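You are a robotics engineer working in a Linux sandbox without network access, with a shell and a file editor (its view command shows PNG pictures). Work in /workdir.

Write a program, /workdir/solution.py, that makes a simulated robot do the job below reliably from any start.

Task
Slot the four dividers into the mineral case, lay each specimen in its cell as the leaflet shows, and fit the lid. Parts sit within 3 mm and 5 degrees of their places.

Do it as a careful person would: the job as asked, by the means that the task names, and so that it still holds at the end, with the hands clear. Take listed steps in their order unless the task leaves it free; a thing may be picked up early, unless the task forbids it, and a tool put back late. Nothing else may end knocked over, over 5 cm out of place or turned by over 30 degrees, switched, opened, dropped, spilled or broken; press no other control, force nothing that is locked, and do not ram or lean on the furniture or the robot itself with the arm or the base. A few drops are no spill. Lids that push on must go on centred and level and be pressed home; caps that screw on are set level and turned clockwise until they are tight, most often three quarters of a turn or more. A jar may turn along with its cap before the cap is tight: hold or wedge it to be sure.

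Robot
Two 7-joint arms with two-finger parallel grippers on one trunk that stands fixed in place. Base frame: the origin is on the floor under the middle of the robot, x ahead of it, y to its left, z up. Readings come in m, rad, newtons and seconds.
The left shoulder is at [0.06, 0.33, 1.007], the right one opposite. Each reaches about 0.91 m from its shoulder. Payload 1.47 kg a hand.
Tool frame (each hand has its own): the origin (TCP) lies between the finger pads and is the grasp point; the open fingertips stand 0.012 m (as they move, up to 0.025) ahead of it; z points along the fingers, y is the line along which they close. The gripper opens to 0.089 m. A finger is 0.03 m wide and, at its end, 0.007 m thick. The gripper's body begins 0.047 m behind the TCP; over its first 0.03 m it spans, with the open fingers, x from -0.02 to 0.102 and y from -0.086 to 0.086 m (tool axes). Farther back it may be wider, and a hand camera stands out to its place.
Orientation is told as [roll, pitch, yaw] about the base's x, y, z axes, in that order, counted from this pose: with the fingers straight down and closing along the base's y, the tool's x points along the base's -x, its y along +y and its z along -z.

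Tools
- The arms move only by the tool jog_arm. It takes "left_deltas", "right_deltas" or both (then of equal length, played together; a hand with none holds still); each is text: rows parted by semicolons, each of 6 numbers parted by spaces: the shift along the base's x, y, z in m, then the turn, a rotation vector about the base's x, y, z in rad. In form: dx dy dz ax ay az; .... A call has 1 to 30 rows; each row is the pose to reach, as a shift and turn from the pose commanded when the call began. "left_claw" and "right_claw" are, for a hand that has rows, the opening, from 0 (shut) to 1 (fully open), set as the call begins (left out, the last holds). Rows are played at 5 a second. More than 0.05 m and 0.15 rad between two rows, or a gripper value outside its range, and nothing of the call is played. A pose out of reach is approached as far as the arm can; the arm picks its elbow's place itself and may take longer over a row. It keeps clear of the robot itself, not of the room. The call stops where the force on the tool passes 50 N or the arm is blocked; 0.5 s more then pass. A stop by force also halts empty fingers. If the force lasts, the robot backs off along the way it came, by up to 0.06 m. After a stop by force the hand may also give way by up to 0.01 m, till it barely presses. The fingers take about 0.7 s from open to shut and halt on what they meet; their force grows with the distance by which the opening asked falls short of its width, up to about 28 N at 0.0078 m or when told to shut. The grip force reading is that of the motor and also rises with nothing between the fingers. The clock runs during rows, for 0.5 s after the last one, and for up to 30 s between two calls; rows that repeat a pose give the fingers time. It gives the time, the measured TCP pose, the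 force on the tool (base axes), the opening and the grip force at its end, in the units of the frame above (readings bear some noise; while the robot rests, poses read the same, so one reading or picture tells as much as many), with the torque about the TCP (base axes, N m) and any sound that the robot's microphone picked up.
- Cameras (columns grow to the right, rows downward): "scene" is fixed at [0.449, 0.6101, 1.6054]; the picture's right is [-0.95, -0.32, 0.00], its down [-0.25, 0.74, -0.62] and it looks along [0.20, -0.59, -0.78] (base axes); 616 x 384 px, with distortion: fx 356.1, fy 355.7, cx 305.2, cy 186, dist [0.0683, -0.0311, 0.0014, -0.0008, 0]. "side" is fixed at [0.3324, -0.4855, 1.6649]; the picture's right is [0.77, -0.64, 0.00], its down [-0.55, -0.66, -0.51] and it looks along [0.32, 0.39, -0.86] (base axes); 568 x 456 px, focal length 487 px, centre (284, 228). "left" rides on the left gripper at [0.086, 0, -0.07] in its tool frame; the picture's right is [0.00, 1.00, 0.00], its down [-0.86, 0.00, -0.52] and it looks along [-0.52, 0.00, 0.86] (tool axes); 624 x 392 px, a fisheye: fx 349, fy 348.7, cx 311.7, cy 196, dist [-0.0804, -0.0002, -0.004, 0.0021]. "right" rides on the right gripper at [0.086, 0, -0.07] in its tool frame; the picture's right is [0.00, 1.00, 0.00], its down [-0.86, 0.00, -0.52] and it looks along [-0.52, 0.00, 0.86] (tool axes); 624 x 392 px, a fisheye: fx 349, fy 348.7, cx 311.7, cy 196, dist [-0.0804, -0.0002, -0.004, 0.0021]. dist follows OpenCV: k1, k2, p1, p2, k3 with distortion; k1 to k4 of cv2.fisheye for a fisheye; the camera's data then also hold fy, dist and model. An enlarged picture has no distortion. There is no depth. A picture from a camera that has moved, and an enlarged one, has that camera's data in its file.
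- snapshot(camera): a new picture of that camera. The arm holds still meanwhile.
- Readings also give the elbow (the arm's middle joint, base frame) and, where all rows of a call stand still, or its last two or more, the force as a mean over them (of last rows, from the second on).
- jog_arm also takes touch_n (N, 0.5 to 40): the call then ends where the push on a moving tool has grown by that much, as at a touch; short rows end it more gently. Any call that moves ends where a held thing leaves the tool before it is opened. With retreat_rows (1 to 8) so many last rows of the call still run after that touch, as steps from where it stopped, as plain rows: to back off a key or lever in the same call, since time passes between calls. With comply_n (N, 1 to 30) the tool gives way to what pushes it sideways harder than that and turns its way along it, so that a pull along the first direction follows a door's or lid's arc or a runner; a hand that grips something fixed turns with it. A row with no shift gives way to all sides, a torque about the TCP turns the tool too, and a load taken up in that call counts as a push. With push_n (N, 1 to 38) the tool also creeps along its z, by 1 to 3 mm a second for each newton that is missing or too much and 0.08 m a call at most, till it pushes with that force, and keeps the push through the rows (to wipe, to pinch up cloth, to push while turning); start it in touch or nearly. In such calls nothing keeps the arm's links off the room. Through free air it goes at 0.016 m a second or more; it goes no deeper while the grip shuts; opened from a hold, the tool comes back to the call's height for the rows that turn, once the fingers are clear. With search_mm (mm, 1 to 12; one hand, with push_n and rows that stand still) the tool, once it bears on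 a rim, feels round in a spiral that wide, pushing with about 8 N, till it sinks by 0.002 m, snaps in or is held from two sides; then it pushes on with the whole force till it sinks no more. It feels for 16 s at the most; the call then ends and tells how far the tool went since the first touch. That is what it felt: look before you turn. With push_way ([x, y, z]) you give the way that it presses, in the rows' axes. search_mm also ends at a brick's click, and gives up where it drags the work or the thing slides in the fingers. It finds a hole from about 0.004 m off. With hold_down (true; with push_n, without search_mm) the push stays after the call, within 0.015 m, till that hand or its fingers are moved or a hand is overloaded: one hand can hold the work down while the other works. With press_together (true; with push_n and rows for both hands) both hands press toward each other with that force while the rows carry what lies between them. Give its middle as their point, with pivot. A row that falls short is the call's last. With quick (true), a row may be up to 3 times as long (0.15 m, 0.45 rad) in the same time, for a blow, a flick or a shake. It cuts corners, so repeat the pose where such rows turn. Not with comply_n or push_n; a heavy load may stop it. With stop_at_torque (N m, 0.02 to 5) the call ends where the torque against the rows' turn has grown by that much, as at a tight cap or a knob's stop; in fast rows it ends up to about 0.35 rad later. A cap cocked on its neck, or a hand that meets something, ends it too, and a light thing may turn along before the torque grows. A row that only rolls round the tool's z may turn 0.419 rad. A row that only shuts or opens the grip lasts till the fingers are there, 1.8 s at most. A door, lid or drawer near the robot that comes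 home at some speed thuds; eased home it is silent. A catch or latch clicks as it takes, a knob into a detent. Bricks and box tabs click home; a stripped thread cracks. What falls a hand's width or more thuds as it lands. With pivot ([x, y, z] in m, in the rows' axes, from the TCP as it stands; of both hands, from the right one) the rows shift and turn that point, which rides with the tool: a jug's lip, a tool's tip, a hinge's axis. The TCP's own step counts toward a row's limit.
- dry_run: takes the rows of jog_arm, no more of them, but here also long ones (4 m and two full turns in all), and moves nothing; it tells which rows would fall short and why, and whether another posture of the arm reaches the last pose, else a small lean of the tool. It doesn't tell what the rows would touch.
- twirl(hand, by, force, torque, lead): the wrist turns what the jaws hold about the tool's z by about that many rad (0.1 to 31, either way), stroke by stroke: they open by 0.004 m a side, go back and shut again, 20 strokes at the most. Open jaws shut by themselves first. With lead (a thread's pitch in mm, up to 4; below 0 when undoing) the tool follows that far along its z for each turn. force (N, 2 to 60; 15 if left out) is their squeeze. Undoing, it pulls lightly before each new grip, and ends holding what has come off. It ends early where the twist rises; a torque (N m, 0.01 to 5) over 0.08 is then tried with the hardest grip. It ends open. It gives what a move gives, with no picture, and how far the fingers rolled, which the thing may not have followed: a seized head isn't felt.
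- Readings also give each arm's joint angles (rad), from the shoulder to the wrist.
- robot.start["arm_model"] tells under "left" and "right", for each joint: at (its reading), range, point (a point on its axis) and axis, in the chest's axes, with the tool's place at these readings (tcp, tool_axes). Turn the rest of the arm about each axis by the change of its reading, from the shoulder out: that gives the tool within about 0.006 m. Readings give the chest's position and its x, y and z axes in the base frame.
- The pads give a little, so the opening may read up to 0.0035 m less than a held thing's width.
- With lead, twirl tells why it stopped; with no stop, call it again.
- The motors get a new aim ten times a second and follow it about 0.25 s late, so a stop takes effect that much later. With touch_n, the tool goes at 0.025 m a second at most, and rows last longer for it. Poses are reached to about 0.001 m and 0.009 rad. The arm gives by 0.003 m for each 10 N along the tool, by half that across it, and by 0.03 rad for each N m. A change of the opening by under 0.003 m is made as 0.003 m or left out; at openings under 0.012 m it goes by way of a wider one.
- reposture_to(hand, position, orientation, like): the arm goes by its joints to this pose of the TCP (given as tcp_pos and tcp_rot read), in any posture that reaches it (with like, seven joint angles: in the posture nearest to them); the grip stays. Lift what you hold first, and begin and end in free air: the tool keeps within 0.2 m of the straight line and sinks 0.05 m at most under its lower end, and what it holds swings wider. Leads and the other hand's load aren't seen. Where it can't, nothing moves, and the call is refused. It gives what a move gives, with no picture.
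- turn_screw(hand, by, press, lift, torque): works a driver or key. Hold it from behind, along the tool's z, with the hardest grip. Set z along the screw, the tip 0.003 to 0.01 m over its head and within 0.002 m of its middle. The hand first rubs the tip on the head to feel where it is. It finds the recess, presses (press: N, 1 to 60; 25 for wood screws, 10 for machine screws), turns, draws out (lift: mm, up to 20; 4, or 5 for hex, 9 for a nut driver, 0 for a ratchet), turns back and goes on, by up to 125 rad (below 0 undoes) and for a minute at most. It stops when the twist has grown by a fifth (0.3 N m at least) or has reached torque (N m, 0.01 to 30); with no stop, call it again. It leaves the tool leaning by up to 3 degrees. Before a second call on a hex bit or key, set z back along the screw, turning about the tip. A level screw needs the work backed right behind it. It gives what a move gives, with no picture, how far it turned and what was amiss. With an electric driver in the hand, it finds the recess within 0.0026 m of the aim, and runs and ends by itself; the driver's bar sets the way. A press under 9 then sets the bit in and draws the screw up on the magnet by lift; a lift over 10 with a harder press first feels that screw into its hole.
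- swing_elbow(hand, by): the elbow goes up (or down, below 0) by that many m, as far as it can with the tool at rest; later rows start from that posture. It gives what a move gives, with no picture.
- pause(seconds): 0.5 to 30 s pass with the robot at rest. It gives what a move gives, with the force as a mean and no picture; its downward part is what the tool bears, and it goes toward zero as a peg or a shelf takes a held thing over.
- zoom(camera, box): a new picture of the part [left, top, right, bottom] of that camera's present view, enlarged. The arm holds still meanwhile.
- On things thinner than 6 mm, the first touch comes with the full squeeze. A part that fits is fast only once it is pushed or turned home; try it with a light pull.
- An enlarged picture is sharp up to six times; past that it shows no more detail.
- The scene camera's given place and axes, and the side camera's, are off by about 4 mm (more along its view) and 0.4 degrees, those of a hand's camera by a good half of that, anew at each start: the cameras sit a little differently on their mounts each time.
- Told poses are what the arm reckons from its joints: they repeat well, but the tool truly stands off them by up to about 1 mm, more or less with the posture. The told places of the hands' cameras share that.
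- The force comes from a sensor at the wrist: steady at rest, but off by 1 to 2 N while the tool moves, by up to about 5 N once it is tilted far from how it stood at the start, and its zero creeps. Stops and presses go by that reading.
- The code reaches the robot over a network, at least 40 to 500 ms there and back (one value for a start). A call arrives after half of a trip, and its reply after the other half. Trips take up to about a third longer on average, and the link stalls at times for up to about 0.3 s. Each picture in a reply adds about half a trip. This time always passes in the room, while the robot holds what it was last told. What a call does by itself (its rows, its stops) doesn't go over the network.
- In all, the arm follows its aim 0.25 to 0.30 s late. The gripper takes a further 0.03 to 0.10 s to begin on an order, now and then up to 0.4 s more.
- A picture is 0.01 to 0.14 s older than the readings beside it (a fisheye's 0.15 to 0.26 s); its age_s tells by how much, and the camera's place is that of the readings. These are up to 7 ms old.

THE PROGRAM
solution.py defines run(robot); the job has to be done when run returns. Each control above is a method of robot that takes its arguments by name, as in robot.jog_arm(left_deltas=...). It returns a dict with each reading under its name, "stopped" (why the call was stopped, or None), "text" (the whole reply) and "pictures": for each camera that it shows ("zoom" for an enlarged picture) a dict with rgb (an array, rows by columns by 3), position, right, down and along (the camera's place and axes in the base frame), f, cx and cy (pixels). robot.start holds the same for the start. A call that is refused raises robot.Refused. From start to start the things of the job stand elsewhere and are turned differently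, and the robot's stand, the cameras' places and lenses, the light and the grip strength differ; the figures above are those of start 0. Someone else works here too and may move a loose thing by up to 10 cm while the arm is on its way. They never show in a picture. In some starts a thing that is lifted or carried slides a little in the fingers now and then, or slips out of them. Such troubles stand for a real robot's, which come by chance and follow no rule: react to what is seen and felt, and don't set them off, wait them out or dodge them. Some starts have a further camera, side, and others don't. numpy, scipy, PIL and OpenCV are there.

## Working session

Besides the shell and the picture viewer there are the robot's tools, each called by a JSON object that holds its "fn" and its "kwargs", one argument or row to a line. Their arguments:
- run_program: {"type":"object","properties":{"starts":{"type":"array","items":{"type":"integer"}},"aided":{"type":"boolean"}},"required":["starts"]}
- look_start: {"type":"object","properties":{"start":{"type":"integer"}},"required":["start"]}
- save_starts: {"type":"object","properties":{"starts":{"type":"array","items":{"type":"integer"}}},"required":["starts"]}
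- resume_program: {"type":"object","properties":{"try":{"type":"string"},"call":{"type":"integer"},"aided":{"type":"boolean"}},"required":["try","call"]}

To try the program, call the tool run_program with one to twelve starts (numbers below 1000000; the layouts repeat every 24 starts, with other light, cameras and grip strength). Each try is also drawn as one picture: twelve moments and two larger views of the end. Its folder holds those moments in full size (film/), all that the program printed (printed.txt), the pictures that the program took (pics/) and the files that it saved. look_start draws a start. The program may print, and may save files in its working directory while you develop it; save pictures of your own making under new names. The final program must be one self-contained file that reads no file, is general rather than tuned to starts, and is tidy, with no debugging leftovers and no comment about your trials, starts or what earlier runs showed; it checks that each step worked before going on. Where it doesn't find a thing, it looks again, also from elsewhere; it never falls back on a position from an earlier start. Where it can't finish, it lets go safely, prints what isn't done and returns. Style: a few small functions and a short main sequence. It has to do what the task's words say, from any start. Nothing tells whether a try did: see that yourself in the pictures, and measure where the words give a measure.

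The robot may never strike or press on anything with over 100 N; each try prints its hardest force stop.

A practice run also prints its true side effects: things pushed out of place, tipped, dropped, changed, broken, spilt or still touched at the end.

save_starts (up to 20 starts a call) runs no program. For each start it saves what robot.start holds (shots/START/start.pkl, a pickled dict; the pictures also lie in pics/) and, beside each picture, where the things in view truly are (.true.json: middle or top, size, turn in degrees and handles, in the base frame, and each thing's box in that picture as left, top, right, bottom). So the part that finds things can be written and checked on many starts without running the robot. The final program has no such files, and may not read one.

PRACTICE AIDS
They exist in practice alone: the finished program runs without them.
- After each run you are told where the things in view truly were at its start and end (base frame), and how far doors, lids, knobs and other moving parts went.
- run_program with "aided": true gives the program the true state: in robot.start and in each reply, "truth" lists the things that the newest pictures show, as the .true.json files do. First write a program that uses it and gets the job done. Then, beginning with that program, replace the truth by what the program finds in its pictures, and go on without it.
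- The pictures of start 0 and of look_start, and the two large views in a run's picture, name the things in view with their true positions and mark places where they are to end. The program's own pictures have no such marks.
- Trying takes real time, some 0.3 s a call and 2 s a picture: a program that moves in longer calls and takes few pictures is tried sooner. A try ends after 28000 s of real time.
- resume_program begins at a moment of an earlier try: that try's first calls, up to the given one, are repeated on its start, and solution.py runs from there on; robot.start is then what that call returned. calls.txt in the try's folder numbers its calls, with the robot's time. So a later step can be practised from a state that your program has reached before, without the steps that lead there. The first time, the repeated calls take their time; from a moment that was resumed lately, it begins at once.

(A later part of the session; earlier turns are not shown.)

```bash
cd /workdir && grep -v '^   c' runs/015_start0/log.txt | cut -c1-200
```

```text
SWEEP (0s)
  best board [684.8   7.8 748.6] yaw -0.0 tilt 0.0 support 0.47 d [-9.2 -4.2  0.6] [ 0.  0. -0.] (0s)
SURVEY case [0.674 0.006]; lid [0.748 0.318]; far long divider [0.548 0.272]; near long divider [0.588 0.272]; left short divider [ 0.812 -0.258]; right short divider [ 0.772 -0.262]; quartz [ 0.708 -
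  best case [676.7   6.2 746. ] yaw 0.0 tilt 0.3 support 0.97 d [ 2.7  0.2 -2. ] [0.3 0.  0. ] (0s)
  best case [674.9   7.  746.5] yaw -0.0 tilt 0.1 support 0.85 d [ 0.9  1.  -1.5] [ 0.1  0.  -0. ] (0s)
  best case [674.4   5.9 745.9] yaw -0.1 tilt 0.1 support 0.90 d [ 0.4 -0.1 -2.1] [ 0.   0.1 -0.1] (0s)
  best case [674.4   4.8 745.9] yaw -0.0 tilt 0.1 support 1.00 d [ 0.4 -1.2 -2.1] [-0.1  0.  -0. ] (0s)
  best case [675.3   4.3 746.2] yaw -0.0 tilt 0.0 support 0.95 d [ 1.3 -1.7 -1.8] [-0.  0. -0.] (0s)
CALIB right True [ 1.   0.9 -1.9] [ 1.5  1.1 -0.1] case [675.3   5.3 748. ] yaw 0.0 tilt 0.0 (2s)
  best case [676.5   4.2 748.8] yaw -0.1 tilt 0.1 support 0.99 d [ 1.2 -1.1  0.8] [-0.1  0.  -0.1] (0s)
  best case [677.5   5.8 748.5] yaw -0.2 tilt 0.2 support 0.92 d [2.2 0.4 0.5] [ 0.2 -0.1 -0.2] (0s)
  best case [676.6   7.4 748.5] yaw -0.2 tilt 0.2 support 0.89 d [1.3 2.1 0.5] [ 0.2 -0.1 -0.2] (0s)
  best case [674.3   7.2 748.5] yaw -0.2 tilt 0.2 support 0.90 d [-1.   1.8  0.5] [ 0.2 -0.  -0.2] (0s)
  best case [673.4   4.6 748.5] yaw -0.2 tilt 0.2 support 1.00 d [-1.9 -0.7  0.5] [ 0.1  0.1 -0.2] (0s)
CALIB left True [ 1.4 -0.2  0.6] [-0.4  2.1 -0.1] case [675.7   5.6 748. ] yaw -0.1 tilt 0.0 (2s)
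  best far long divider [550.7 271.  760.3] yaw -90.1 tilt 0.0 support 0.91 d [ 2.7 -1.   0.3] [ 0.  -0.  -0.1] (0s)
MEASURE far long divider True [550.7 271.  760.3] yaw -90.1 tilt 0.0 TRUE [0.55, 0.27, 0.76] yaw 0.0 tilt 0  (1s)
ROUTE far long divider left seat cost 0.4 w 4.0+23.9 take [-1.57 -0.   -0.22] hold [-1.57 -0.   -0.22] (4s)
  refine far long divider [550.8 270.5 760.4] yaw -90.1 tilt 0.0 support 1.00 d [ 0.1 -0.5  0.1] [-0. -0. -0.] (0s)
  feel 3N left 0.7 (0s)
TAKE far long divider True width 3.9 (4.0) (0s)
  aim off [ 0.  0. -0.] gap 3.4 (0s)
  refine case [675.2   6.1 747.7] yaw -0.1 tilt 0.0 support 0.95 d [-0.5  0.5 -0.3] [0.  0.  0.1] (0s)
  refine case [675.7   4.8 747.2] yaw 0.0 tilt 0.0 support 0.98 d [ 0.6 -1.3 -0.8] [ 0.  -0.   0.1] (0s)
  best far long divider [705.2   6.3 815.8] yaw -89.9 tilt 0.1 support 0.87 d [-0.6  0.9  0.7] [0.1 0.1 0.1] (0s)
SIGHT far long divider True [705.2   6.3 815.8] yaw -89.9 tilt 0.1 TRUE [0.705, 0.005, 0.815] yaw 0.0 tilt 0 (1s)
  aim off [-0.  0. -0.] gap 2.4 (0s)
  feel 2N left 3.6 (0s)
  feel 6N left 8.6 (0s)
CARRY far long divider off [-0.3  0.3  0.6] mm [0.1 0.2 0.1] deg (1s)
  best far long divider [705.3   6.4 768.5] yaw -90.1 tilt 0.1 support 0.87 d [-0.2  0.1 -0.6] [-0.3  0.1 -0.1] (0s)
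  refine case [675.5   6.2 747.8] yaw -0.1 tilt 0.0 support 0.73 d [ 0.4  0.1 -0.2] [ 0.  -0.  -0.1] (0s)
MEASURE far long divider True [705.3   6.5 768.5] yaw -90.1 tilt 0.1 TRUE [0.705, 0.005, 0.768] yaw 0.0 tilt 0 off [-0.4 -0.3 -0. ] mm [ 0.  -0.1  0. ] deg (1s)
INSTALL far long divider True call 72 t 217 (8s)
  best near long divider [590.4 271.  760.4] yaw -90.1 tilt 0.2 support 0.93 d [ 2.4 -1.   0.4] [-0.   0.2 -0.1] (0s)
MEASURE near long divider True [590.4 271.  760.4] yaw -90.1 tilt 0.2 TRUE [0.59, 0.27, 0.76] yaw 0.0 tilt 0  (1s)
ROUTE near long divider left seat cost 0.4 w 4.0+24.0 take [ 1.57 -0.    0.13] hold [1.57 0.   0.13] (6s)
  refine near long divider [590.6 270.9 760.5] yaw -90.1 tilt 0.2 support 1.00 d [ 0.2 -0.1  0.1] [-0.  0.  0.] (0s)
  feel 3N left 0.8 (0s)
TAKE near long divider True width 3.9 (4.0) (0s)
  aim off [-0. -0.  0.] gap 3.2 (0s)
  refine case [675.7   5.4 748.1] yaw -0.2 tilt 0.0 support 0.99 d [ 0.1 -0.8  0.1] [-0.   0.  -0.1] (0s)
  refine case [676.1   5.  747.4] yaw 0.0 tilt 0.1 support 0.99 d [ 0.4 -0.4 -0.6] [-0.  -0.1  0.2] (0s)
  best near long divider [645.3   6.  815.2] yaw -90.0 tilt 0.1 support 0.85 d [-0.3 -0.   0.5] [ 0.1 -0.1  0.1] (0s)
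SIGHT near long divider True [645.3   6.  815.2] yaw -90.0 tilt 0.1 TRUE [0.645, 0.006, 0.815] yaw 0.0 tilt 0 (0s)
  aim off [ 0.  0. -0.] gap 2.8 (0s)
  feel 2N left 24.3 (0s)
  feel 6N left 8.3 (0s)
CARRY near long divider off [ 0.3 -0.2  0.3] mm [ 0.3  0.  -0.1] deg (1s)
  best near long divider [645.7   5.2 768. ] yaw -90.3 tilt 0.2 support 0.85 d [ 0.2 -0.  -0.8] [-0.1  0.1  0. ] (0s)
  refine case [675.8   5.4 748. ] yaw -0.1 tilt 0.0 support 0.90 d [0.1 0.  0. ] [-0.   0.   0.1] (0s)
MEASURE near long divider True [645.7   5.1 768. ] yaw -90.3 tilt 0.2 TRUE [0.645, 0.005, 0.768] yaw 0.0 tilt 0 off [ 0.3 -0.1 -0.5] mm [ 0.2 -0.  -0.2] deg (1s)
INSTALL near long divider True call 106 t 314 (9s)
  best left short divider [ 810.6 -259.8  760.4] yaw -90.0 tilt 0.2 support 0.93 d [-1.4 -1.8  0.4] [-0.   0.2 -0. ] (0s)
MEASURE left short divider True [ 810.6 -259.8  760.4] yaw -90.0 tilt 0.2 TRUE [0.81, -0.26, 0.76] yaw 0.0 tilt 0  (1s)
ROUTE left short divider right seat cost 2.9 w 4.0+24.0 take [1.59 0.18 0.18] hold [-0.    0.18 -0.  ] (2s)
  refine left short divider [ 810.4 -259.9  760.5] yaw -90.0 tilt 0.1 support 0.94 d [-0.2 -0.1  0.1] [-0.  -0.2  0. ] (0s)
  feel 3N left 0.1 (0s)
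TAKE left short divider True width 3.9 (4.0) (0s)
  aim off [-0. -0. -0.] gap 6.9 (0s)
  refine case [673.9   4.8 747.9] yaw -0.2 tilt 0.0 support 0.83 d [-1.9 -0.6 -0.1] [ 0.  -0.  -0.1] (0s)
  refine case [674.2   4.3 748.5] yaw -0.3 tilt 0.0 support 0.94 d [ 0.3 -0.5  0.5] [-0.  -0.  -0.1] (0s)
  best left short divider [675.3  38.7 815.1] yaw 179.7 tilt 0.3 support 0.76 d [-0.7 -0.7  0.1] [-0.2 -0.  -0.1] (0s)
SIGHT left short divider True [675.3  38.7 815.1] yaw 179.7 tilt 0.3 TRUE [0.676, 0.039, 0.815] yaw 270.0 tilt 0 (1s)
  aim off [-0. -0.  0.] gap 6.6 (0s)
  feel 2N left 32.6 (0s)
  aim off [-0. -0.  0.] gap 6.6 (0s)
  refine case [675.1   4.8 747.9] yaw -0.2 tilt 0.0 support 0.83 d [ 1.2  0.1 -0.1] [ 0. -0.  0.] (0s)
  refine case [674.3   4.5 748.3] yaw -0.3 tilt 0.0 support 0.99 d [-0.8 -0.3  0.3] [-0.  -0.  -0.1] (0s)
  best left short divider [678.6  39.  814.7] yaw 179.7 tilt 0.4 support 0.82 d [ 2.6 -0.9 -0.7] [-0.2 -0.2 -0.1] (0s)
SIGHT left short divider True [678.6  39.  814.7] yaw 179.7 tilt 0.4 TRUE [0.677, 0.039, 0.815] yaw 270.0 tilt 0 (1s)
  aim off [ 0.  0. -0.] gap 6.9 (0s)
  feel 2N left 2.7 (0s)
  feel 6N left 7.5 (0s)
CARRY left short divider off [-0.5 -0.1 -0.5] mm [ 0.1 -0.1 -0. ] deg (3s)
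  best left short divider [674.3  39.  768.1] yaw 179.7 tilt 0.1 support 0.90 d [-1.5  0.1  0.1] [ 0.  -0.2 -0.1] (0s)
  refine case [674.6   5.2 747.8] yaw -0.2 tilt 0.0 support 0.84 d [-0.5  0.4 -0.2] [-0.   0.   0.1] (0s)
MEASURE left short divider True [674.3  39.  768.1] yaw 179.7 tilt 0.1 TRUE [0.674, 0.038, 0.768] yaw 270.0 tilt 0 off [ 0.5  0.3 -0.4] mm [ 0.1  0.1 -0.1] deg (1s)
INSTALL left short divider True call 153 t 448 (8s)
  best right short divider [ 768.3 -260.7  760.6] yaw -90.2 tilt 0.2 support 0.94 d [-3.7  1.3  0.6] [-0.   0.2 -0.2] (0s)
MEASURE right short divider True [ 768.3 -260.7  760.6] yaw -90.2 tilt 0.2 TRUE [0.768, -0.26, 0.76] yaw 0.0 tilt 0  (2s)
ROUTE right short divider right seat cost 0.7 w 4.0+23.4 take [1.57 0.03 0.19] hold [-0.    0.19 -0.  ] (3s)
  refine right short divider [ 768.4 -260.3  760.6] yaw -90.2 tilt 0.0 support 1.00 d [ 0.2  0.3 -0. ] [ 0.  -0.2  0. ] (0s)
  feel 3N left 0.7 (0s)
TAKE right short divider True width 3.9 (4.0) (0s)
  aim off [ 0. -0.  0.] gap 3.5 (1s)
  refine case [674.3   4.8 748. ] yaw -0.2 tilt 0.0 support 0.85 d [-0.3 -0.4  0. ] [ 0.  -0.  -0.1] (0s)
  refine case [673.3   3.7 749.1] yaw -0.4 tilt 0.1 support 0.98 d [-1.  -1.1  1.1] [-0.1  0.  -0.2] (0s)
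  best right short divider [674.1 -29.3 815.8] yaw 179.9 tilt 0.4 support 0.92 d [-0.5 -0.6  0.7] [-0.2  0.2 -0. ] (0s)
SIGHT right short divider True [674.1 -29.3 815.8] yaw 179.9 tilt 0.4 TRUE [0.674, -0.029, 0.815] yaw -90.0 tilt 0 (1s)
  aim off [0. 0. 0.] gap 2.8 (1s)
  feel 2N left 3.2 (0s)
  feel 6N left 8.1 (0s)
CARRY right short divider off [-0.2 -0.4  0.1] mm [ 0.2 -0.1  0.2] deg (2s)
  best right short divider [674.3 -29.5 768.5] yaw 180.0 tilt 0.1 support 0.98 d [-0.  -0.7 -0.2] [ 0.3 -0.1  0. ] (0s)
  refine case [674.2   4.8 748.2] yaw -0.2 tilt 0.0 support 0.90 d [-0.1 -0.1  0.2] [-0. -0. -0.] (0s)
MEASURE right short divider True [674.3 -29.5 768.5] yaw 180.0 tilt 0.1 TRUE [0.674, -0.029, 0.768] yaw -90.0 tilt 0 off [-0.2  0.2 -0. ] mm [-0.   0.1  0.2] deg (2s)
INSTALL right short divider True call 191 t 564 (8s)
  best quartz [ 705.1 -272.9  758.7] yaw 97.6 tilt 0.2 support 1.00 d [-2.9 -0.9  0.2] [ 0.1 -0.2 97.6] (0s)
MEASURE quartz True [ 705.1 -272.9  758.7] yaw 97.6 tilt 0.2 TRUE [0.705, -0.273, 0.759] yaw 98.0 tilt 0  (2s)
ROUTE quartz right seat cost 2.9 w 31.9+13.2 take [ 2.27 -0.01  0.1 ] hold [ 0.56  0.1  -0.  ] (2s)
  refine quartz [ 705.  -272.6  758.6] yaw 97.7 tilt 0.2 support 1.00 d [-0.2  0.3 -0.1] [0.  0.  0.1] (0s)
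  feel 3N left 0.6 (0s)
TAKE quartz True width 31.7 (31.9) (0s)
  aim off [-0.2  0.2  0. ] gap 1.0 (1s)
  refine case [674.2   4.7 748.3] yaw -0.2 tilt 0.0 support 0.82 d [ 0.  -0.1  0.3] [ 0. -0. -0.] (0s)
  best quartz [736.2 -64.3 813.8] yaw -1.3 tilt 1.4 support 0.89 d [-0.6 -1.1 -0.2] [-0.3  1.3 -1.2] (0s)
SIGHT quartz True [736.2 -64.3 813.8] yaw -1.3 tilt 1.4 TRUE [0.737, -0.064, 0.814] yaw 0.0 tilt 0 (0s)
  aim off [-0.3  0.  -0. ] gap 0.3 (1s)
  feel 2N left 2.5 (0s)
CARRY quartz off [-0.3 -0.  -0.5] mm [-0.2 -0.1 -0.5] deg (1s)
  best quartz [737.4 -65.  767.1] yaw -0.1 tilt 0.4 support 0.99 d [ 0.8 -1.4  0.5] [ 0.1 -0.3  0.7] (0s)
  refine case [674.9   3.5 747.7] yaw -0.3 tilt 0.0 support 0.84 d [ 0.7 -1.1 -0.3] [-0. -0. -0.] (0s)
MEASURE quartz True [737.4 -65.  767.1] yaw -0.1 tilt 0.4 TRUE [0.737, -0.065, 0.767] yaw 0.0 tilt 0 off [-0.2 -0.2  0.1] mm [-0.1 -0.4  0.2] deg (2s)
INSTALL quartz True call 221 t 650 (7s)
  best malachite [ 667.2 -403.3  751.2] yaw -61.7 tilt 0.4 support 0.90 d [-0.8  0.7 -7.3] [ -0.4   0.1 -61.7] (0s)
MEASURE malachite True [ 667.2 -403.3  751.2] yaw -61.7 tilt 0.4 TRUE [0.667, -0.403, 0.751] yaw -61.0 tilt 0  (2s)
ROUTE malachite right seat cost 5.3 w 34.9+20.6 take [-0.41  0.15 -0.12] hold [0.66 0.17 0.08] (7s)
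  refine malachite [ 667.  -402.8  751.3] yaw -61.6 tilt 0.3 support 0.99 d [-0.2  0.5  0.1] [0.  0.  0.1] (0s)
  feel 3N left 0.3 (0s)
TAKE malachite True width 34.8 (34.9) (0s)
  aim off [-0.1  0.1 -0. ] gap -0.5 (1s)
  refine case [675.3   3.3 748.2] yaw -0.3 tilt 0.0 support 0.77 d [ 0.4 -0.2  0.2] [-0. -0.  0.] (0s)
  best malachite [738.2   2.7 812.9] yaw -1.0 tilt 0.9 support 0.93 d [ 0.  -0.7 -0.5] [-0.4  0.1 -0.4] (0s)
SIGHT malachite True [738.2   2.7 812.9] yaw -1.0 tilt 0.9 TRUE [0.739, 0.003, 0.813] yaw 0.0 tilt 0 (0s)
  aim off [-0.3  0.3  0. ] gap -0.4 (1s)
  feel 2N left 3.0 (0s)
CARRY malachite off [-0.1  0.1  0. ] mm [-0.2  0.2 -0.2] deg (2s)
  best malachite [738.2   2.5 766.7] yaw -1.0 tilt 0.7 support 0.89 d [ 0.  -0.6 -0.4] [ 0.9 -0.5 -0.5] (0s)
  refine case [675.1   3.1 747.7] yaw -0.3 tilt 0.0 support 0.86 d [-0.2 -0.2 -0.3] [-0.  0. -0.] (0s)
MEASURE malachite True [738.2   2.5 766.7] yaw -0.9 tilt 0.6 TRUE [0.738, 0.003, 0.767] yaw 0.0 tilt 0 off [ 0.2 -0.3 -0.3] mm [ 0.6 -0.2 -0.6] deg (2s)
INSTALL malachite True call 251 t 732 (12s)
  best jasper [ 560.1 -232.7  758.8] yaw 155.2 tilt 0.3 support 0.99 d [-5.9  1.3  0.3] [  0.2   0.3 155.2] (0s)
MEASURE jasper True [ 560.1 -232.7  758.8] yaw 155.2 tilt 0.3 TRUE [0.56, -0.232, 0.759] yaw 155.0 tilt 0  (2s)
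ROUTE jasper right REST [ 0.555 -0.162  0.759] cost 0.2 w 33.9+24.0 take [-1.24  0.02  0.03] hold [ 2.33 -0.01 -0.04] (8s)
  refine jasper [ 560.1 -232.2  758.8] yaw 155.2 tilt 0.2 support 1.00 d [ 0.   0.5 -0.1] [ 0. -0. -0.] (0s)
  feel 3N left 0.4 (0s)
TAKE jasper True width 33.5 (33.9) (0s)
  aim off [ 0.1 -0.1 -0. ] gap 4.6 (1s)
  feel 2N left 3.0 (0s)
CARRY jasper off [-182.5 -233.9   -7.8] mm [0.  0.2 0.4] deg (1s)
  best jasper [ 554.5 -162.3  759.1] yaw 0.3 tilt 0.4 support 1.00 d [-0.3 -0.2 -0.1] [ 0.1 -0.5  0.2] (0s)
MEASURE jasper True [ 554.5 -162.3  759.1] yaw 0.3 tilt 0.4 TRUE [0.555, -0.163, 0.759] yaw 0.0 tilt 0  (2s)
ROUTE jasper left seat cost 2.8 w 33.0+23.4 take [-2.61  0.09 -0.  ] hold [-2.62  0.08 -0.01] (2s)
  refine jasper [ 555.3 -161.7  759.2] yaw 0.1 tilt 0.3 support 1.00 d [0.8 0.6 0.1] [-0.   0.  -0.1] (0s)
  feel 3N left 0.5 (0s)
TAKE jasper True width 32.8 (33.0) (0s)
  aim off [-0.1  0.3  0. ] gap 1.2 (1s)
  refine case [675.2   4.6 747.9] yaw -0.3 tilt 0.0 support 1.00 d [ 0.2  1.5 -0.1] [-0.  0.  0.] (0s)
  best jasper [737.8  71.  813.8] yaw -1.8 tilt 1.3 support 0.86 d [-0.7 -0.4  0.1] [-1.5  0.2 -1.7] (0s)
SIGHT jasper True [737.8  71.  813.8] yaw -1.8 tilt 1.3 TRUE [0.738, 0.069, 0.814] yaw 0.0 tilt 0 (0s)
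  aim off [-0.2 -0.1 -0. ] gap 0.9 (1s)
  feel 2N left 3.1 (0s)
CARRY jasper off [-0.1 -0.1  0.1] mm [ 0.   0.4 -0.1] deg (2s)
  best jasper [739.   70.1 767.1] yaw 0.5 tilt 0.9 support 0.83 d [ 0.5 -2.2 -0. ] [ 0.2 -1.3  0.9] (0s)
  refine case [675.5   2.8 748.1] yaw -0.6 tilt 0.0 support 0.94 d [ 0.3 -1.8  0.1] [-0.   0.  -0.3] (0s)
MEASURE jasper True [739.   70.1 767.1] yaw 0.5 tilt 0.9 TRUE [0.739, 0.07, 0.767] yaw 1.0 tilt 0 off [-0.2 -0.1  0.1] mm [ 0.2 -0.9  1. ] deg (2s)
INSTALL jasper True call 303 t 894 (19s)
  best amethyst [ 709.8 -344.5  758.9] yaw 129.4 tilt 0.6 support 0.95 d [-2.2 -0.5  0.4] [ -0.7   0.3 129.4] (0s)
MEASURE amethyst True [ 709.8 -344.5  758.9] yaw 129.4 tilt 0.6 TRUE [0.709, -0.345, 0.759] yaw 129.0 tilt 0  (2s)
ROUTE amethyst right REST [ 0.555 -0.162  0.759] cost 0.3 w 35.5+24.0 take [-1.09  0.02  0.05] hold [ 2.92  0.04 -0.05] (9s)
  refine amethyst [ 709.6 -344.5  758.8] yaw 129.3 tilt 0.6 support 0.99 d [-0.2  0.  -0. ] [ 0.   0.  -0.1] (0s)
  feel 3N left 0.7 (0s)
TAKE amethyst True width 35.1 (35.5) (0s)
  aim off [ 0.1 -0.  -0. ] gap 3.0 (1s)
  feel 2N left 2.6 (0s)
CARRY amethyst off [-121.8  -97.8   -8.2] mm [-0.1  0.2  0. ] deg (1s)
  best amethyst [ 555.1 -162.3  758.9] yaw -0.6 tilt 0.3 support 0.96 d [-0.  -0.3  0.2] [0.2 0.  0. ] (0s)
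MEASURE amethyst True [ 555.1 -162.3  758.9] yaw -0.6 tilt 0.3 TRUE [0.555, -0.162, 0.759] yaw 0.0 tilt 0  (2s)
ROUTE amethyst right seat cost 3.5 w 35.1+18.9 take [ 0.54 -0.01 -0.03] hold [ 0.54 -0.   -0.04] (4s)
  refine amethyst [ 554.8 -162.6  758.8] yaw -0.4 tilt 0.3 support 0.99 d [-0.3 -0.3 -0.1] [ 0.  -0.   0.1] (0s)
  feel 3N left 0.2 (0s)
TAKE amethyst True width 34.8 (35.1) (0s)
  aim off [-0.2  0.1 -0. ] gap 0.2 (1s)
  refine case [675.3   2.4 748.1] yaw -0.6 tilt 0.0 support 0.79 d [-0.2 -0.4  0.1] [ 0. -0. -0.] (0s)
  best amethyst [677.5 -65.3 812.6] yaw -0.7 tilt 1.4 support 0.94 d [-0.1 -0.3 -0.3] [-0.1  1.1 -0.3] (0s)
SIGHT amethyst True [677.5 -65.3 812.6] yaw -0.7 tilt 1.4 TRUE [0.678, -0.065, 0.813] yaw -1.0 tilt 0 (0s)
  aim off [-0.   0.3 -0. ] gap 0.0 (1s)
  feel 2N left 3.1 (0s)
CARRY amethyst off [0.3 0.6 0. ] mm [ 0.2 -0.1  0.3] deg (2s)
  best amethyst [678.5 -66.3 767.2] yaw -0.2 tilt 0.5 support 0.91 d [ 0.6 -1.2  0.2] [0.2 0.5 0. ] (0s)
  refine case [675.4   2.1 747.8] yaw -0.4 tilt 0.0 support 0.91 d [ 0.1 -0.3 -0.2] [ 0.  -0.   0.2] (0s)
MEASURE amethyst True [678.5 -66.3 767.2] yaw -0.2 tilt 0.6 TRUE [0.678, -0.066, 0.767] yaw 0.0 tilt 0 off [ 0.5 -0.4  0.2] mm [0.3 0.5 0.2] deg (2s)
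INSTALL amethyst True call 357 t 1058 (22s)
  best sulphur [ 629.9 -185.5  759.2] yaw -23.5 tilt 0.4 support 1.00 d [-4.1  2.5  0.7] [  0.4  -0.1 -23.5] (0s)
MEASURE sulphur True [ 629.9 -185.5  759.2] yaw -23.5 tilt 0.4 TRUE [0.63, -0.186, 0.759] yaw -23.0 tilt 0  (2s)
ROUTE sulphur right seat cost 4.4 w 34.4+16.6 take [ 2.73  0.21 -0.08] hold [ 3.14  0.22 -0.  ] (14s)
  refine sulphur [ 630.  -185.6  759.4] yaw -23.4 tilt 0.3 support 1.00 d [ 0.1 -0.2  0.2] [-0.   0.   0.1] (0s)
  feel 3N left 0.4 (0s)
TAKE sulphur True width 34.1 (34.4) (0s)
  aim off [0.1 0.1 0. ] gap -0.1 (1s)
  refine case [675.5   1.9 748.3] yaw -0.5 tilt 0.0 support 0.96 d [ 0.  -0.2  0.3] [-0.  -0.  -0.1] (0s)
  best sulphur [678.9   2.3 812.9] yaw -0.7 tilt 0.6 support 0.89 d [ 0.2 -0.1 -0.4] [-0.2 -0.4  0. ] (0s)
SIGHT sulphur True [678.9   2.3 812.9] yaw -0.7 tilt 0.6 TRUE [0.679, 0.002, 0.813] yaw -1.0 tilt 1 (0s)
  aim off [-0.1 -0.2 -0. ] gap -0.1 (1s)
  feel 2N left 3.1 (0s)
CARRY sulphur off [ 0.2 -0.5  0.1] mm [ 0.   0.2 -0.3] deg (2s)
  best sulphur [678.2   1.5 767. ] yaw -1.3 tilt 0.3 support 0.99 d [-0.5  0.1 -0.1] [-0.1  0.1 -0.6] (0s)
  refine case [675.3   1.6 747.6] yaw -0.4 tilt 0.0 support 0.94 d [-0.2 -0.3 -0.4] [0.  0.  0.1] (0s)
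MEASURE sulphur True [678.2   1.5 767. ] yaw -1.3 tilt 0.3 TRUE [0.678, 0.001, 0.767] yaw -1.0 tilt 0 off [-0.1 -0.1 -0. ] mm [-0.1  0.2 -0.9] deg (2s)
INSTALL sulphur True call 386 t 1137 (20s)
  best sodalite [ 783.  -384.8  758.5] yaw 78.9 tilt 0.7 support 0.96 d [-1.  -0.8 -0. ] [-0.3 -0.7 78.9] (0s)
MEASURE sodalite True [ 783.  -384.8  758.5] yaw 78.9 tilt 0.7 TRUE [0.783, -0.384, 0.759] yaw 79.0 tilt 0  (2s)
ROUTE sodalite right seat cost 4.7 w 33.8+8.2 take [-2.33  0.07  0.2 ] hold [ 2.57  0.21 -0.02] (7s)
  refine sodalite [ 782.  -385.1  758.1] yaw 79.1 tilt 0.7 support 0.63 d [-1.  -0.3 -0.4] [-0.  -0.   0.2] (0s)
  feel 3N left 0.7 (0s)
TAKE sodalite True width 33.5 (33.8) (0s)
  aim off [-0.  -0.1 -0. ] gap 0.4 (1s)
  refine case [675.7   1.4 748.1] yaw -0.3 tilt 0.0 support 0.66 d [ 0.4 -0.2  0.1] [ 0.  -0.   0.1] (0s)
  best sodalite [681.2  67.7 813.6] yaw -1.3 tilt 1.3 support 0.91 d [ 2.1 -1.3 -0.1] [ 0.2  1.3 -0.7] (0s)
SIGHT sodalite True [681.2  67.7 813.6] yaw -1.3 tilt 1.3 TRUE [0.68, 0.068, 0.815] yaw -1.0 tilt 1 (0s)
  aim off [ 0.5 -0.2 -0. ] gap -0.7 (1s)
  feel 2N left 1.8 (0s)
CARRY sodalite off [ 0.5  0.2 -1.2] mm [0.1 0.3 0. ] deg (2s)
  best sodalite [678.5  70.7 766.4] yaw -0.1 tilt 1.1 support 0.93 d [-1.1  1.2  0.6] [-1.2 -0.5  0.2] (0s)
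  refine case [674.7   2.2 747.8] yaw -0.4 tilt 0.0 support 0.98 d [-0.9  0.9 -0.2] [-0. -0. -0.] (0s)
MEASURE sodalite True [678.5  70.7 766.4] yaw -0.1 tilt 1.1 TRUE [0.679, 0.071, 0.767] yaw 1.0 tilt 0 off [ 0.3  0.5 -0.6] mm [-1.1 -0.2  0.3] deg (2s)
INSTALL sodalite True call 418 t 1239 (12s)
  best calcite [ 629.9 -259.4  758.8] yaw -16.7 tilt 0.3 support 0.88 d [-4.1 -1.4  0.3] [ -0.2   0.3 -16.7] (0s)
MEASURE calcite True [ 629.8 -259.4  758.8] yaw -16.8 tilt 0.8 TRUE [0.63, -0.26, 0.759] yaw -17.0 tilt 0  (2s)
ROUTE calcite right seat cost 4.2 w 34.3+24.0 take [2.25 0.04 0.09] hold [ 2.54 -0.    0.1 ] (14s)
  refine calcite [ 630.2 -259.5  758.6] yaw -16.6 tilt 0.8 support 0.95 d [ 0.5 -0.1 -0.2] [0.  0.1 0.2] (0s)
  feel 3N left 0.4 (0s)
TAKE calcite True width 34.1 (34.3) (0s)
  aim off [-0.1 -0.2  0. ] gap 0.1 (1s)
  refine case [675.3   1.9 748.2] yaw -0.4 tilt 0.0 support 0.74 d [ 0.6 -0.4  0.2] [0. 0. 0.] (0s)
  best calcite [617.3 -66.5 814.4] yaw -2.0 tilt 2.1 support 0.79 d [-0.2 -0.9  0.3] [-1.2  2.1 -1.7] (0s)
SIGHT calcite True [617.3 -66.5 814.4] yaw -2.0 tilt 2.1 TRUE [0.617, -0.066, 0.814] yaw 0.0 tilt 1 (0s)
  aim off [-0.1 -0.3  0. ] gap -0.1 (1s)
  feel 2N left 3.3 (0s)
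CARRY calcite off [ 0.1 -0.1  0.3] mm [ 0.1  0.1 -0.1] deg (1s)
  best calcite [618.3 -67.3 767. ] yaw 1.2 tilt 0.3 support 0.89 d [ 0.4 -1.5 -0.2] [ 0.  -0.4  1.7] (0s)
  refine case [674.6   1.9 747.9] yaw -0.2 tilt 0.0 support 0.91 d [-0.7  0.  -0.1] [0.  0.  0.2] (0s)
MEASURE calcite True [618.3 -67.3 767. ] yaw 1.2 tilt 0.3 TRUE [0.618, -0.067, 0.767] yaw 1.0 tilt 0 off [ 0.9 -1.4  0. ] mm [ 0.1 -0.3  1.4] deg (2s)
INSTALL calcite True call 447 t 1320 (19s)
  best obsidian [ 697.2 -211.2  759.1] yaw 2.2 tilt 0.9 support 0.78 d [-2.8 -1.2  0.6] [0.8 0.3 2.2] (0s)
MEASURE obsidian True [ 697.2 -211.2  759.1] yaw 2.2 tilt 0.9 TRUE [0.697, -0.211, 0.759] yaw 2.0 tilt 0  (2s)
ROUTE obsidian right seat cost 4.1 w 34.7+13.4 take [ 0.55 -0.02  0.  ] hold [ 0.51 -0.01 -0.01] (12s)
  refine obsidian [ 697.  -211.3  758.8] yaw 2.1 tilt 0.9 support 0.85 d [-0.2 -0.1 -0.3] [ 0.  -0.  -0.1] (0s)
  feel 3N left 0.7 (0s)
TAKE obsidian True width 34.1 (34.7) (0s)
  aim off [-0.1  0.1 -0. ] gap 0.6 (1s)
  refine case [675.2   1.3 748.2] yaw -0.3 tilt 0.0 support 0.97 d [ 0.6 -0.6  0.2] [-0.  -0.  -0.1] (0s)
  best obsidian [617.5   1.8 813.5] yaw 2.4 tilt 4.4 support 0.74 d [-0.6 -0.4 -0.2] [-3.5 -3.5  2.1] (0s)
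SIGHT obsidian True [617.5   1.8 813.5] yaw 2.4 tilt 4.4 TRUE [0.618, 0.002, 0.815] yaw 0.0 tilt 2 (0s)
  aim off [-0.1  0.4 -0. ] gap 0.0 (1s)
  feel 2N left 2.9 (0s)
CARRY obsidian off [-0.2  0.6 -0.1] mm [-0.3  0.1 -0.1] deg (2s)
  best obsidian [618.2   0.3 766.7] yaw -3.2 tilt 1.9 support 0.71 d [ 0.2 -1.8 -0.1] [ 1.8 -1.3 -2.8] (0s)
  refine case [674.9   0.4 748. ] yaw 0.0 tilt 0.0 support 0.77 d [-0.3 -0.9  0. ] [-0.  -0.   0.3] (0s)
MEASURE obsidian True [618.2   0.3 766.8] yaw -3.3 tilt 2.0 TRUE [0.618, 0.001, 0.767] yaw -4.0 tilt 0 off [ 0.3  0.  -0.2] mm [ 1.5 -1.3 -3.3] deg (2s)
ROUTE obsidian right REST [ 0.555 -0.162  0.759] cost 5.0 w 34.6+3.0 take [ 0.57 -0.02 -0.01] hold [ 0.62 -0.04 -0.04] (19s)
  refine obsidian [618.4   0.1 766.7] yaw -3.7 tilt 2.0 support 0.65 d [ 0.2 -0.3 -0. ] [-0.   0.  -0.5] (0s)
  feel 3N left 0.8 (0s)
TAKE obsidian True width 34.3 (34.6) (0s)
  aim off [ 0.1  0.1 -0. ] gap 3.2 (1s)
  feel 2N left 3.0 (0s)
CARRY obsidian off [ -63.2 -162.7   -7.8] mm [-0.   0.1  0.2] deg (1s)
  best obsidian [ 554.9 -162.5  758.8] yaw 0.2 tilt 1.0 support 0.81 d [ 0.1 -0.1 -0.4] [ 0.6  0.7 -0. ] (0s)
MEASURE obsidian True [ 554.9 -162.5  758.8] yaw 0.2 tilt 1.1 TRUE [0.555, -0.163, 0.759] yaw 0.0 tilt 0  (2s)
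ROUTE obsidian left seat cost 3.1 w 34.8+19.7 take [-2.54 -0.   -0.01] hold [-2.54  0.01 -0.02] (5s)
  refine obsidian [ 555.7 -162.1  758.7] yaw 0.4 tilt 1.1 support 0.95 d [ 0.8  0.4 -0.1] [-0.  -0.   0.2] (0s)
  feel 3N left 0.3 (0s)
TAKE obsidian True width 34.3 (34.8) (0s)
  aim off [-0.1  0.   0. ] gap 1.0 (1s)
  refine case [675.5   1.1 748. ] yaw 0.0 tilt 0.0 support 0.86 d [ 0.6  0.8 -0. ] [-0. -0.  0.] (0s)
  best obsidian [618.5   0.1 814. ] yaw 0.1 tilt 1.8 support 0.90 d [ 0.3  0.1 -0.2] [-0.7 -1.8 -0.1] (0s)
SIGHT obsidian True [618.5   0.1 814. ] yaw 0.1 tilt 1.8 TRUE [0.617, -0.001, 0.814] yaw 0.0 tilt 1 (0s)
  aim off [ 0.2 -0.   0. ] gap 0.8 (1s)
  feel 2N left 2.9 (0s)
CARRY obsidian off [ 0.4 -0.2 -0.1] mm [ 0.1 -0.2 -0. ] deg (2s)
  best obsidian [617.5  -0.9 767. ] yaw 0.1 tilt 1.5 support 0.59 d [-1.4 -1.8  0.1] [-0.3 -1.3  0.1] (0s)
MEASURE obsidian False [618.9   0.9 766.9] yaw 0.0 tilt 0.2 TRUE [0.617, -0.001, 0.767] yaw 0.0 tilt 0 off [ 0.4 -0.2 -0.1] mm [ 0.1 -0.2 -0. ] deg (2s)
SWEEP (0s)
  best obsidian [487.5 -74.2 756.8] yaw -9.1 tilt 7.1 support 0.11 d [-0.5 -0.2 -1.7] [-0.6  7.1 -9.1] (0s)
MEASURE obsidian False [488.  -74.  758.5] yaw 0.0 tilt 0.0 TRUE [0.617, -0.001, 0.767] yaw 0.0 tilt 0  (2s)
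  best obsidian [ 846.8 -331.6  759.5] yaw 1.9 tilt 3.9 support 0.11 d [0.8 0.4 1. ] [-0.8  3.8  1.9] (0s)
MEASURE obsidian False [ 846.  -332.   758.5] yaw 0.0 tilt 0.0 TRUE [0.617, -0.001, 0.767] yaw 0.0 tilt 0  (2s)
SWEEP (0s)
  best obsidian [ 468.5 -107.9  737.1] yaw 64.9 tilt 143.1 support 0.16 d [-13.5  10.1 -21.4] [  69.4 -129.2   26.3] (0s)
MEASURE obsidian False [ 482.  -118.   758.5] yaw 0.0 tilt 0.0 TRUE [0.617, -0.001, 0.767] yaw 0.0 tilt 0  (2s)
  best obsidian [ 862.  -282.2  799.1] yaw -141.7 tilt 98.8 support 0.19 d [-12.  -28.2  40.6] [-113.9   40.   -97.8] (0s)
MEASURE obsidian False [ 874.  -254.   758.5] yaw 0.0 tilt 0.0 TRUE [0.617, -0.001, 0.767] yaw 0.0 tilt 0  (3s)
SWEEP (0s)
  best obsidian [ 486.5 -220.3  758.5] yaw -6.1 tilt 4.0 support 0.06 d [-1.5 -0.3  0. ] [ 0.9  3.9 -6.1] (0s)
MEASURE obsidian False [ 488.  -220.   758.5] yaw 0.0 tilt 0.0 TRUE [0.617, -0.001, 0.767] yaw 0.0 tilt 0  (2s)
  best obsidian [477.8 215.3 806.9] yaw -112.6 tilt 98.0 support 0.17 d [-10.2  -0.7  48.4] [ 94.5  58.7 -80.5] (0s)
MEASURE obsidian False [488.  216.  758.5] yaw 0.0 tilt 0.0 TRUE [0.617, -0.001, 0.767] yaw 0.0 tilt 0  (3s)
INSTALL obsidian False call 604 t 1780 (65s)
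>> Not done: obsidian
```

```bash
cd /workdir && cat tmp/lib.py tmp/show.py; sed -n 70,110p runs/015_start2/calls.txt | cut -c1-260; ls runs/015_start0 | grep obsid
```

```text
import pickle,os,time,glob,sys
for f in ('head','consts','stones','geom','view','kit','arm'): exec(open(f'/workdir/src/{f}.py').read())
np.set_printoptions(suppress=True, linewidth=200, legacy='1.25')
def load(f,mount=None):
    p=pickle.load(open(f,'rb')); p['rgb']=cv2.imdecode(p['png'],1)[:,:,::-1]
    v=View(p,p['mount'] if mount is None else mount,[put(p['tool'],piece) for piece in fingers(p['width'])]); v.raw=p; v.name=f
    return v
def bgr(v): return np.ascontiguousarray(v.raw['rgb'][:,:,::-1])
def grid(ims,cols,out,scale=1):
    h=max(i.shape[0] for i in ims); w=max(i.shape[1] for i in ims); o=[]
    for i in ims:
        c=np.zeros((h,w,3),np.uint8); c[:i.shape[0],:i.shape[1]]=i; o.append(c)
    while len(o)%cols: o.append(np.zeros_like(o[0]))
    g=np.vstack([np.hstack(o[i:i+cols]) for i in range(0,len(o),cols)])
    cv2.imwrite(out,cv2.resize(g,None,fx=scale,fy=scale,interpolation=cv2.INTER_AREA if scale<=1 else cv2.INTER_CUBIC))
def label(im,t,s=0.8): cv2.putText(im,t,(4,int(28*s)),0,s,(0,255,255),2 if s>.7 else 1,cv2.LINE_AA); return im
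def overlay(v,T,bodies,reach=0.001,im=None,pts=True):
    if im is None:
        im=bgr(v); im[v.free==0]//=2
    for c,t in bodies:
        h=cv2.convexHull((v.pixels(put(T,c))*16).clip(-1e6,1e6).astype(np.int32))
        cv2.polylines(im,[h],True,(0,255,0),1,cv2.LINE_AA,4)
        if pts:
            _,f,n,cl=edges(v,T,c,t,reach)
            for q,k in zip(f,cl): cv2.circle(im,tuple((q*16).astype(int)),24,(0,0,255) if k>.3 else (255,0,255),-1,cv2.LINE_AA,4)
    return im
def kit():
    return [Board(),Case(),Lid(),Divider('long divider 1',.207,(.03,0),np.pi/2),Divider('long divider 2',.207,(-.03,0),np.pi/2),Divider('short divider 1',.183,(0,.034),0),Divider('short divider 2',.183,(0,-.034),0)]+[Specimen(n,c) for n,c in zip(SPECIMENS,Case.cells)]
import sys
exec(open('/workdir/tmp/lib.py').read())
run=sys.argv[1]; cols=int(sys.argv[2]); sc=float(sys.argv[3]); ims=[]
for a in sys.argv[4:]:
    r=run
    if ':' in a: r,a=a.split(':')
    lo,hi=(a.split('-')*2)[:2]
    for k in range(int(lo),int(hi)+1):
        for f in glob.glob(f'/workdir/runs/{r}/{k:03d}_*.pkl'): ims.append(label(bgr(load(f)),os.path.basename(f)[:-4]))
grid(ims,cols,'/workdir/tmp/v1.png',sc)
70 229.4 s zoom
71 229.8 s zoom
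72 237.4 s jog_arm
73 237.6 s zoom
74 244.3 s jog_arm
75 247.8 s reposture_to
76 252.0 s jog_arm
77 252.2 s zoom
78 256.4 s jog_arm
79 259.7 s reposture_to
80 265.9 s jog_arm
81 266.1 s zoom
82 278.4 s jog_arm
83 281.8 s reposture_to
84 289.0 s jog_arm
85 290.8 s jog_arm
86 291.1 s zoom
87 292.4 s jog_arm
88 296.2 s jog_arm
89 297.7 s jog_arm
90 304.9 s jog_arm
91 311.7 s jog_arm
92 315.9 s jog_arm
93 316.1 s zoom
94 316.5 s zoom
95 322.8 s jog_arm
96 323.0 s zoom
97 324.7 s jog_arm
98 331.8 s jog_arm
99 333.8 s jog_arm
100 335.2 s jog_arm
101 337.9 s jog_arm
102 344.2 s jog_arm
103 345.6 s jog_arm
104 350.8 s reposture_to
105 357.1 s jog_arm
106 357.4 s zoom
107 364.3 s jog_arm
108 366.1 s jog_arm
109 366.4 s zoom
110 373.3 s jog_arm
160_meas_obsidian.pkl
161_meas_obsidian.pkl
162_meas_obsidian.pkl
163_take_obsidian.pkl
167_meas_obsidian.pkl
168_meas_obsidian.pkl
169_meas_obsidian.pkl
170_meas_obsidian.pkl
171_meas_obsidian.pkl
172_take_obsidian.pkl
173_meas_obsidian.pkl
174_meas_obsidian.pkl
175_meas_obsidian.pkl
176_take_obsidian.pkl
180_meas_obsidian.pkl
181_meas_obsidian.pkl
182_meas_obsidian.pkl
189_meas_obsidian.pkl
190_meas_obsidian.pkl
191_meas_obsidian.pkl
192_meas_obsidian.pkl
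193_meas_obsidian.pkl
194_meas_obsidian.pkl
201_meas_obsidian.pkl
202_meas_obsidian.pkl
203_meas_obsidian.pkl
204_meas_obsidian.pkl
205_meas_obsidian.pkl
206_meas_obsidian.pkl
213_meas_obsidian.pkl
214_meas_obsidian.pkl
215_meas_obsidian.pkl
216_meas_obsidian.pkl
217_meas_obsidian.pkl
218_meas_obsidian.pkl
```

```bash
cd /workdir && python3 tmp/show.py runs/015_start2 3 0.9 36-38 29-31 && head -50 runs/015_start2/log.txt | cut -c1-200
```

```text
Traceback (most recent call last):
  File "/workdir/tmp/show.py", line 10, in <module>
    grid(ims,cols,'/workdir/tmp/v1.png',sc)
    ~~~~^^^^^^^^^^^^^^^^^^^^^^^^^^^^^^^^^^^
  File "<string>", line 10, in grid
ValueError: max() iterable argument is empty
```

```bash
cd /workdir && python3 tmp/show.py 015_start2 3 0.9 36-38 29-31 && head -50 runs/015_start2/log.txt | cut -c1-200
```

```text
   c2 t12 r 51 [ 0.42 -0.65  1.06] [-0.7  0.   0. ] err [ 0.   0.3 -0.1] [-0.  3.  2.] F [0.1, 0.1, 0.0] w 0.0889 0.0 q [ 0.6  0.  -1.3  1.8  0.   1.4 -0. ]   
   c5 t25 l 48 [0.6399 0.0703 1.0072] [0.   0.42 0.  ] err [-0.5 -0.8  0.2] [5. 3. 0.] F [-0.1, 0.2, 0.0] w 0.0889 0.0 q [ 0.6  0.3 -0.1  1.7 -0.2  0.8  0.6]   
   c6 look 1 sweep
   c7 t29 l 10 [0.6399 0.2603 1.0072] [-0.    0.42  0.  ] err [-0.3 -0.   0.6] [ 3.  3. -0.] F [-0.5, 0.2, -0.1] w 0.0889 0.0 q [ 0.4  0.1 -0.2  2.  -0.1  0.7  0.2]   
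   c8 look 2 sweep
   c9 t32 l 11 [0.6399 0.4603 1.0072] [-0.    0.42  0.  ] err [-0.1 -0.1  0. ] [ 3.  1. -0.] F [-0.3, 0.2, -0.3] w 0.0889 0.0 q [ 0.1  0.1 -0.4  1.9  0.2  0.7 -0.4]   
   c10 look 3 sweep
   c11 t36 l 16 [0.42 0.65 1.06] [0.7 0.  0. ] err [-0.1 -0.1 -0.5] [-1. -7.  2.] F [0.0, -0.2, -0.2] w 0.0889 0.0 q [-0.1  0.  -0.6  1.8  0.   1.4 -0. ]   
   c12 t41 r 18 [ 0.6399 -0.4599  1.0057] [0.   0.42 0.  ] err [-0.4 -0.3  0.3] [ 2. -4. -1.] F [-0.1, 0.2, 1.5] w 0.0889 0.1 q [-0.1  0.1 -0.2  1.9  0.2  0.7 -0.4]   
   c13 look 4 sweep
   c14 t44 r 11 [ 0.6399 -0.2599  1.0057] [0.   0.42 0.  ] err [-0.3  0.3 -0. ] [ 2. -6. -1.] F [0.1, 0.4, 1.6] w 0.0889 0.1 q [ 0.2  0.1 -0.   2.  -0.1  0.7  0.2]   
   c15 look 5 sweep
   c16 t47 r 10 [ 0.6399 -0.0699  1.0057] [0.   0.42 0.  ] err [-0.4 -0.   0.3] [ 2. -6. -1.] F [0.2, 0.1, 1.6] w 0.0889 0.1 q [ 0.4  0.3  0.1  1.7 -0.3  0.8  0.6]   
   c17 look 6 sweep
SWEEP (0s)
  best board [683.2  56.5 748.7] yaw 0.1 tilt 0.0 support 0.51 d [ 7.2 -3.5  0.7] [-0.   0.   0.1] (0s)
SURVEY case [0.672 0.056]; lid [0.766 0.398]; far long divider [0.548 0.322]; near long divider [0.588 0.326]; left short divider [ 0.812 -0.214]; right short divider [ 0.77 -0.21]; quartz [ 0.67  -0.
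   c18 t70 r 21 [0.6572 0.0182 0.9028] [-1.2   0.21 -0.05] err [-0.4 -0.5  0.1] [ 2. -3.  1.] F [-0.3, 0.0, 0.8] w 0.0889 0.1 q [ 0.6  0.7 -0.1  1.3 -0.1  1.   1.8]   
   c19 look 7 calib
   c20 t77 r 25 [0.7026 0.0275 0.9019] [0.17 0.11 0.24] err [-0.6 -0.1 -0.1] [-4.  3.  0.] F [1.0, 0.6, 0.1] w 0.0889 0.1 q [ 0.3  0.9  0.3  1.  -0.1  1.1  0.3]   
   c21 look 8 calib
   c22 t80 r 13 [0.6742 0.083  0.9051] [0.7  0.23 0.03] err [-0.5  0.1 -0. ] [-2.  2. -1.] F [0.4, -0.1, 0.8] w 0.0889 0.2 q [ 0.5  0.9  0.2  0.9 -0.3  1.1  0.1]   
   c23 look 9 calib
   c24 t85 r 19 [0.6355 0.0768 0.9018] [1.76 0.18 0.18] err [0.3 0.1 0.3] [ 2.  2. -4.] F [1.0, 0.5, 0.6] w 0.0889 0.0 q [ 0.3  0.8  0.5  1.3 -0.4  0.9 -1. ]   
   c25 look 10 calib
   c26 t90 r 19 [0.6373 0.0145 0.898 ] [ 2.65 -0.05  0.42] err [-0.  -0.2  0.1] [ 2.  1. -1.] F [1.6, 1.4, -0.6] w 0.0889 0.0 q [-0.2  0.9  0.9  1.4 -0.3  1.  -2.1]   
   c27 look 11 calib
  best case [674.4  55.4 745. ] yaw 0.1 tilt 0.4 support 0.92 d [ 2.4 -0.6 -3. ] [0.1 0.3 0.1] (0s)
  best case [675.3  55.4 745.4] yaw 0.1 tilt 0.1 support 0.92 d [ 3.3 -0.6 -2.6] [-0.1  0.1  0.1] (0s)
  best case [675.9  54.8 745.8] yaw 0.1 tilt 0.3 support 0.90 d [ 3.9 -1.2 -2.2] [-0.3 -0.1  0.1] (0s)
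  best case [676.2  56.3 745.8] yaw 0.1 tilt 0.2 support 1.00 d [ 4.2  0.3 -2.2] [-0.1 -0.2  0.1] (0s)
  best case [675.   57.4 745.9] yaw 0.2 tilt 0.2 support 0.94 d [ 3.   1.4 -2.1] [ 0.2 -0.   0.2] (0s)
CALIB right True [-0.3  1.6 -2.2] [ 1.1 -2.6 -2.4] case [674.8  55.7 748. ] yaw 0.2 tilt 0.0 (2s)
   c29 t104 r 50 [ 0.42 -0.65  1.06] [-0.7  0.   0. ] err [ 0.  -0.1  0.6] [ 4. -3.  3.] F [0.3, 0.0, 0.0] w 0.0889 0.1 q [-1.1  0.   0.3  1.8  0.   1.4 -0. ]   
   c31 t115 l 49 [0.6412 0.0456 0.9051] [-2.81 -0.08 -0.04] err [-0.4  0.2 -0.3] [ 5. -0.  5.] F [-0.2, 0.2, -0.1] w 0.0889 0.0 q [ 0.4  0.7  0.1  1.2  0.   1.3 -2.4]   
   c32 look 12 calib
   c33 t121 l 24 [0.667  0.0187 0.9056] [-1.39  0.11 -0.08] err [0.2 0.  0.2] [ 1.  5. -4.] F [-0.2, -0.3, 0.0] w 0.0889 0.0 q [ 0.6  0.7 -0.2  1.3  0.2  1.1 -1. ]   
   c34 look 13 calib
   c35 t127 l 20 [0.7059 0.0411 0.9052] [-0.2   0.11  0.03] err [0.4 0.2 0.1] [-1.  2.  2.] F [-0.4, -0.2, 0.0] w 0.0889 0.0 q [ 0.7  0.9 -0.4  0.9  0.3  1.3  0.1]   
   c36 look 14 calib
   c37 t132 l 19 [0.697  0.0847 0.9047] [0.98 0.03 0.08] err [-0.5 -0.5 -0.3] [-1. -1.  2.] F [-0.1, -0.1, -0.3] w 0.0889 0.0 q [ 0.7  0.9 -0.6  1.   0.4  1.4  1.2]   
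   c38 look 15 calib
   c39 t136 l 16 [0.6409 0.0782 0.9037] [1.86 0.13 0.16] err [ 0.2 -0.1  0.4] [ 1.  7. -1.] F [-0.3, 0.2, 0.3] w 0.0889 0.0 q [ 1.1  0.8 -0.9  1.4  0.5  1.2  2. ]   
   c40 look 16 calib
  best case [676.3  52.6 747.2] yaw 0.1 tilt 0.3 support 0.99 d [ 1.5 -3.  -0.8] [ 0.2  0.1 -0.1] (0s)
  best case [678.   56.4 747.6] yaw 0.1 tilt 0.4 support 0.87 d [ 3.2  0.8 -0.4] [ 0.4  0.2 -0.1] (0s)
  best case [675.4  57.8 748.3] yaw 0.1 tilt 0.2 support 0.85 d [0.6 2.2 0.3] [ 0.1  0.1 -0.1] (0s)
  best case [672.6  56.3 748.1] yaw 0.0 tilt 0.1 support 0.90 d [-2.2  0.6  0.1] [-0.1  0.1 -0.2] (0s)
  best case [673.1  53.2 748.2] yaw 0.1 tilt 0.2 support 1.00 d [-1.7 -2.5  0.2] [-0.1 -0.1 -0.1] (0s)
CALIB left True [ 2.9  0.1 -0.4] [ 2.4 -0.4 -1.1] case [675.3  55.  748. ] yaw 0.1 tilt 0.0 (2s)
```

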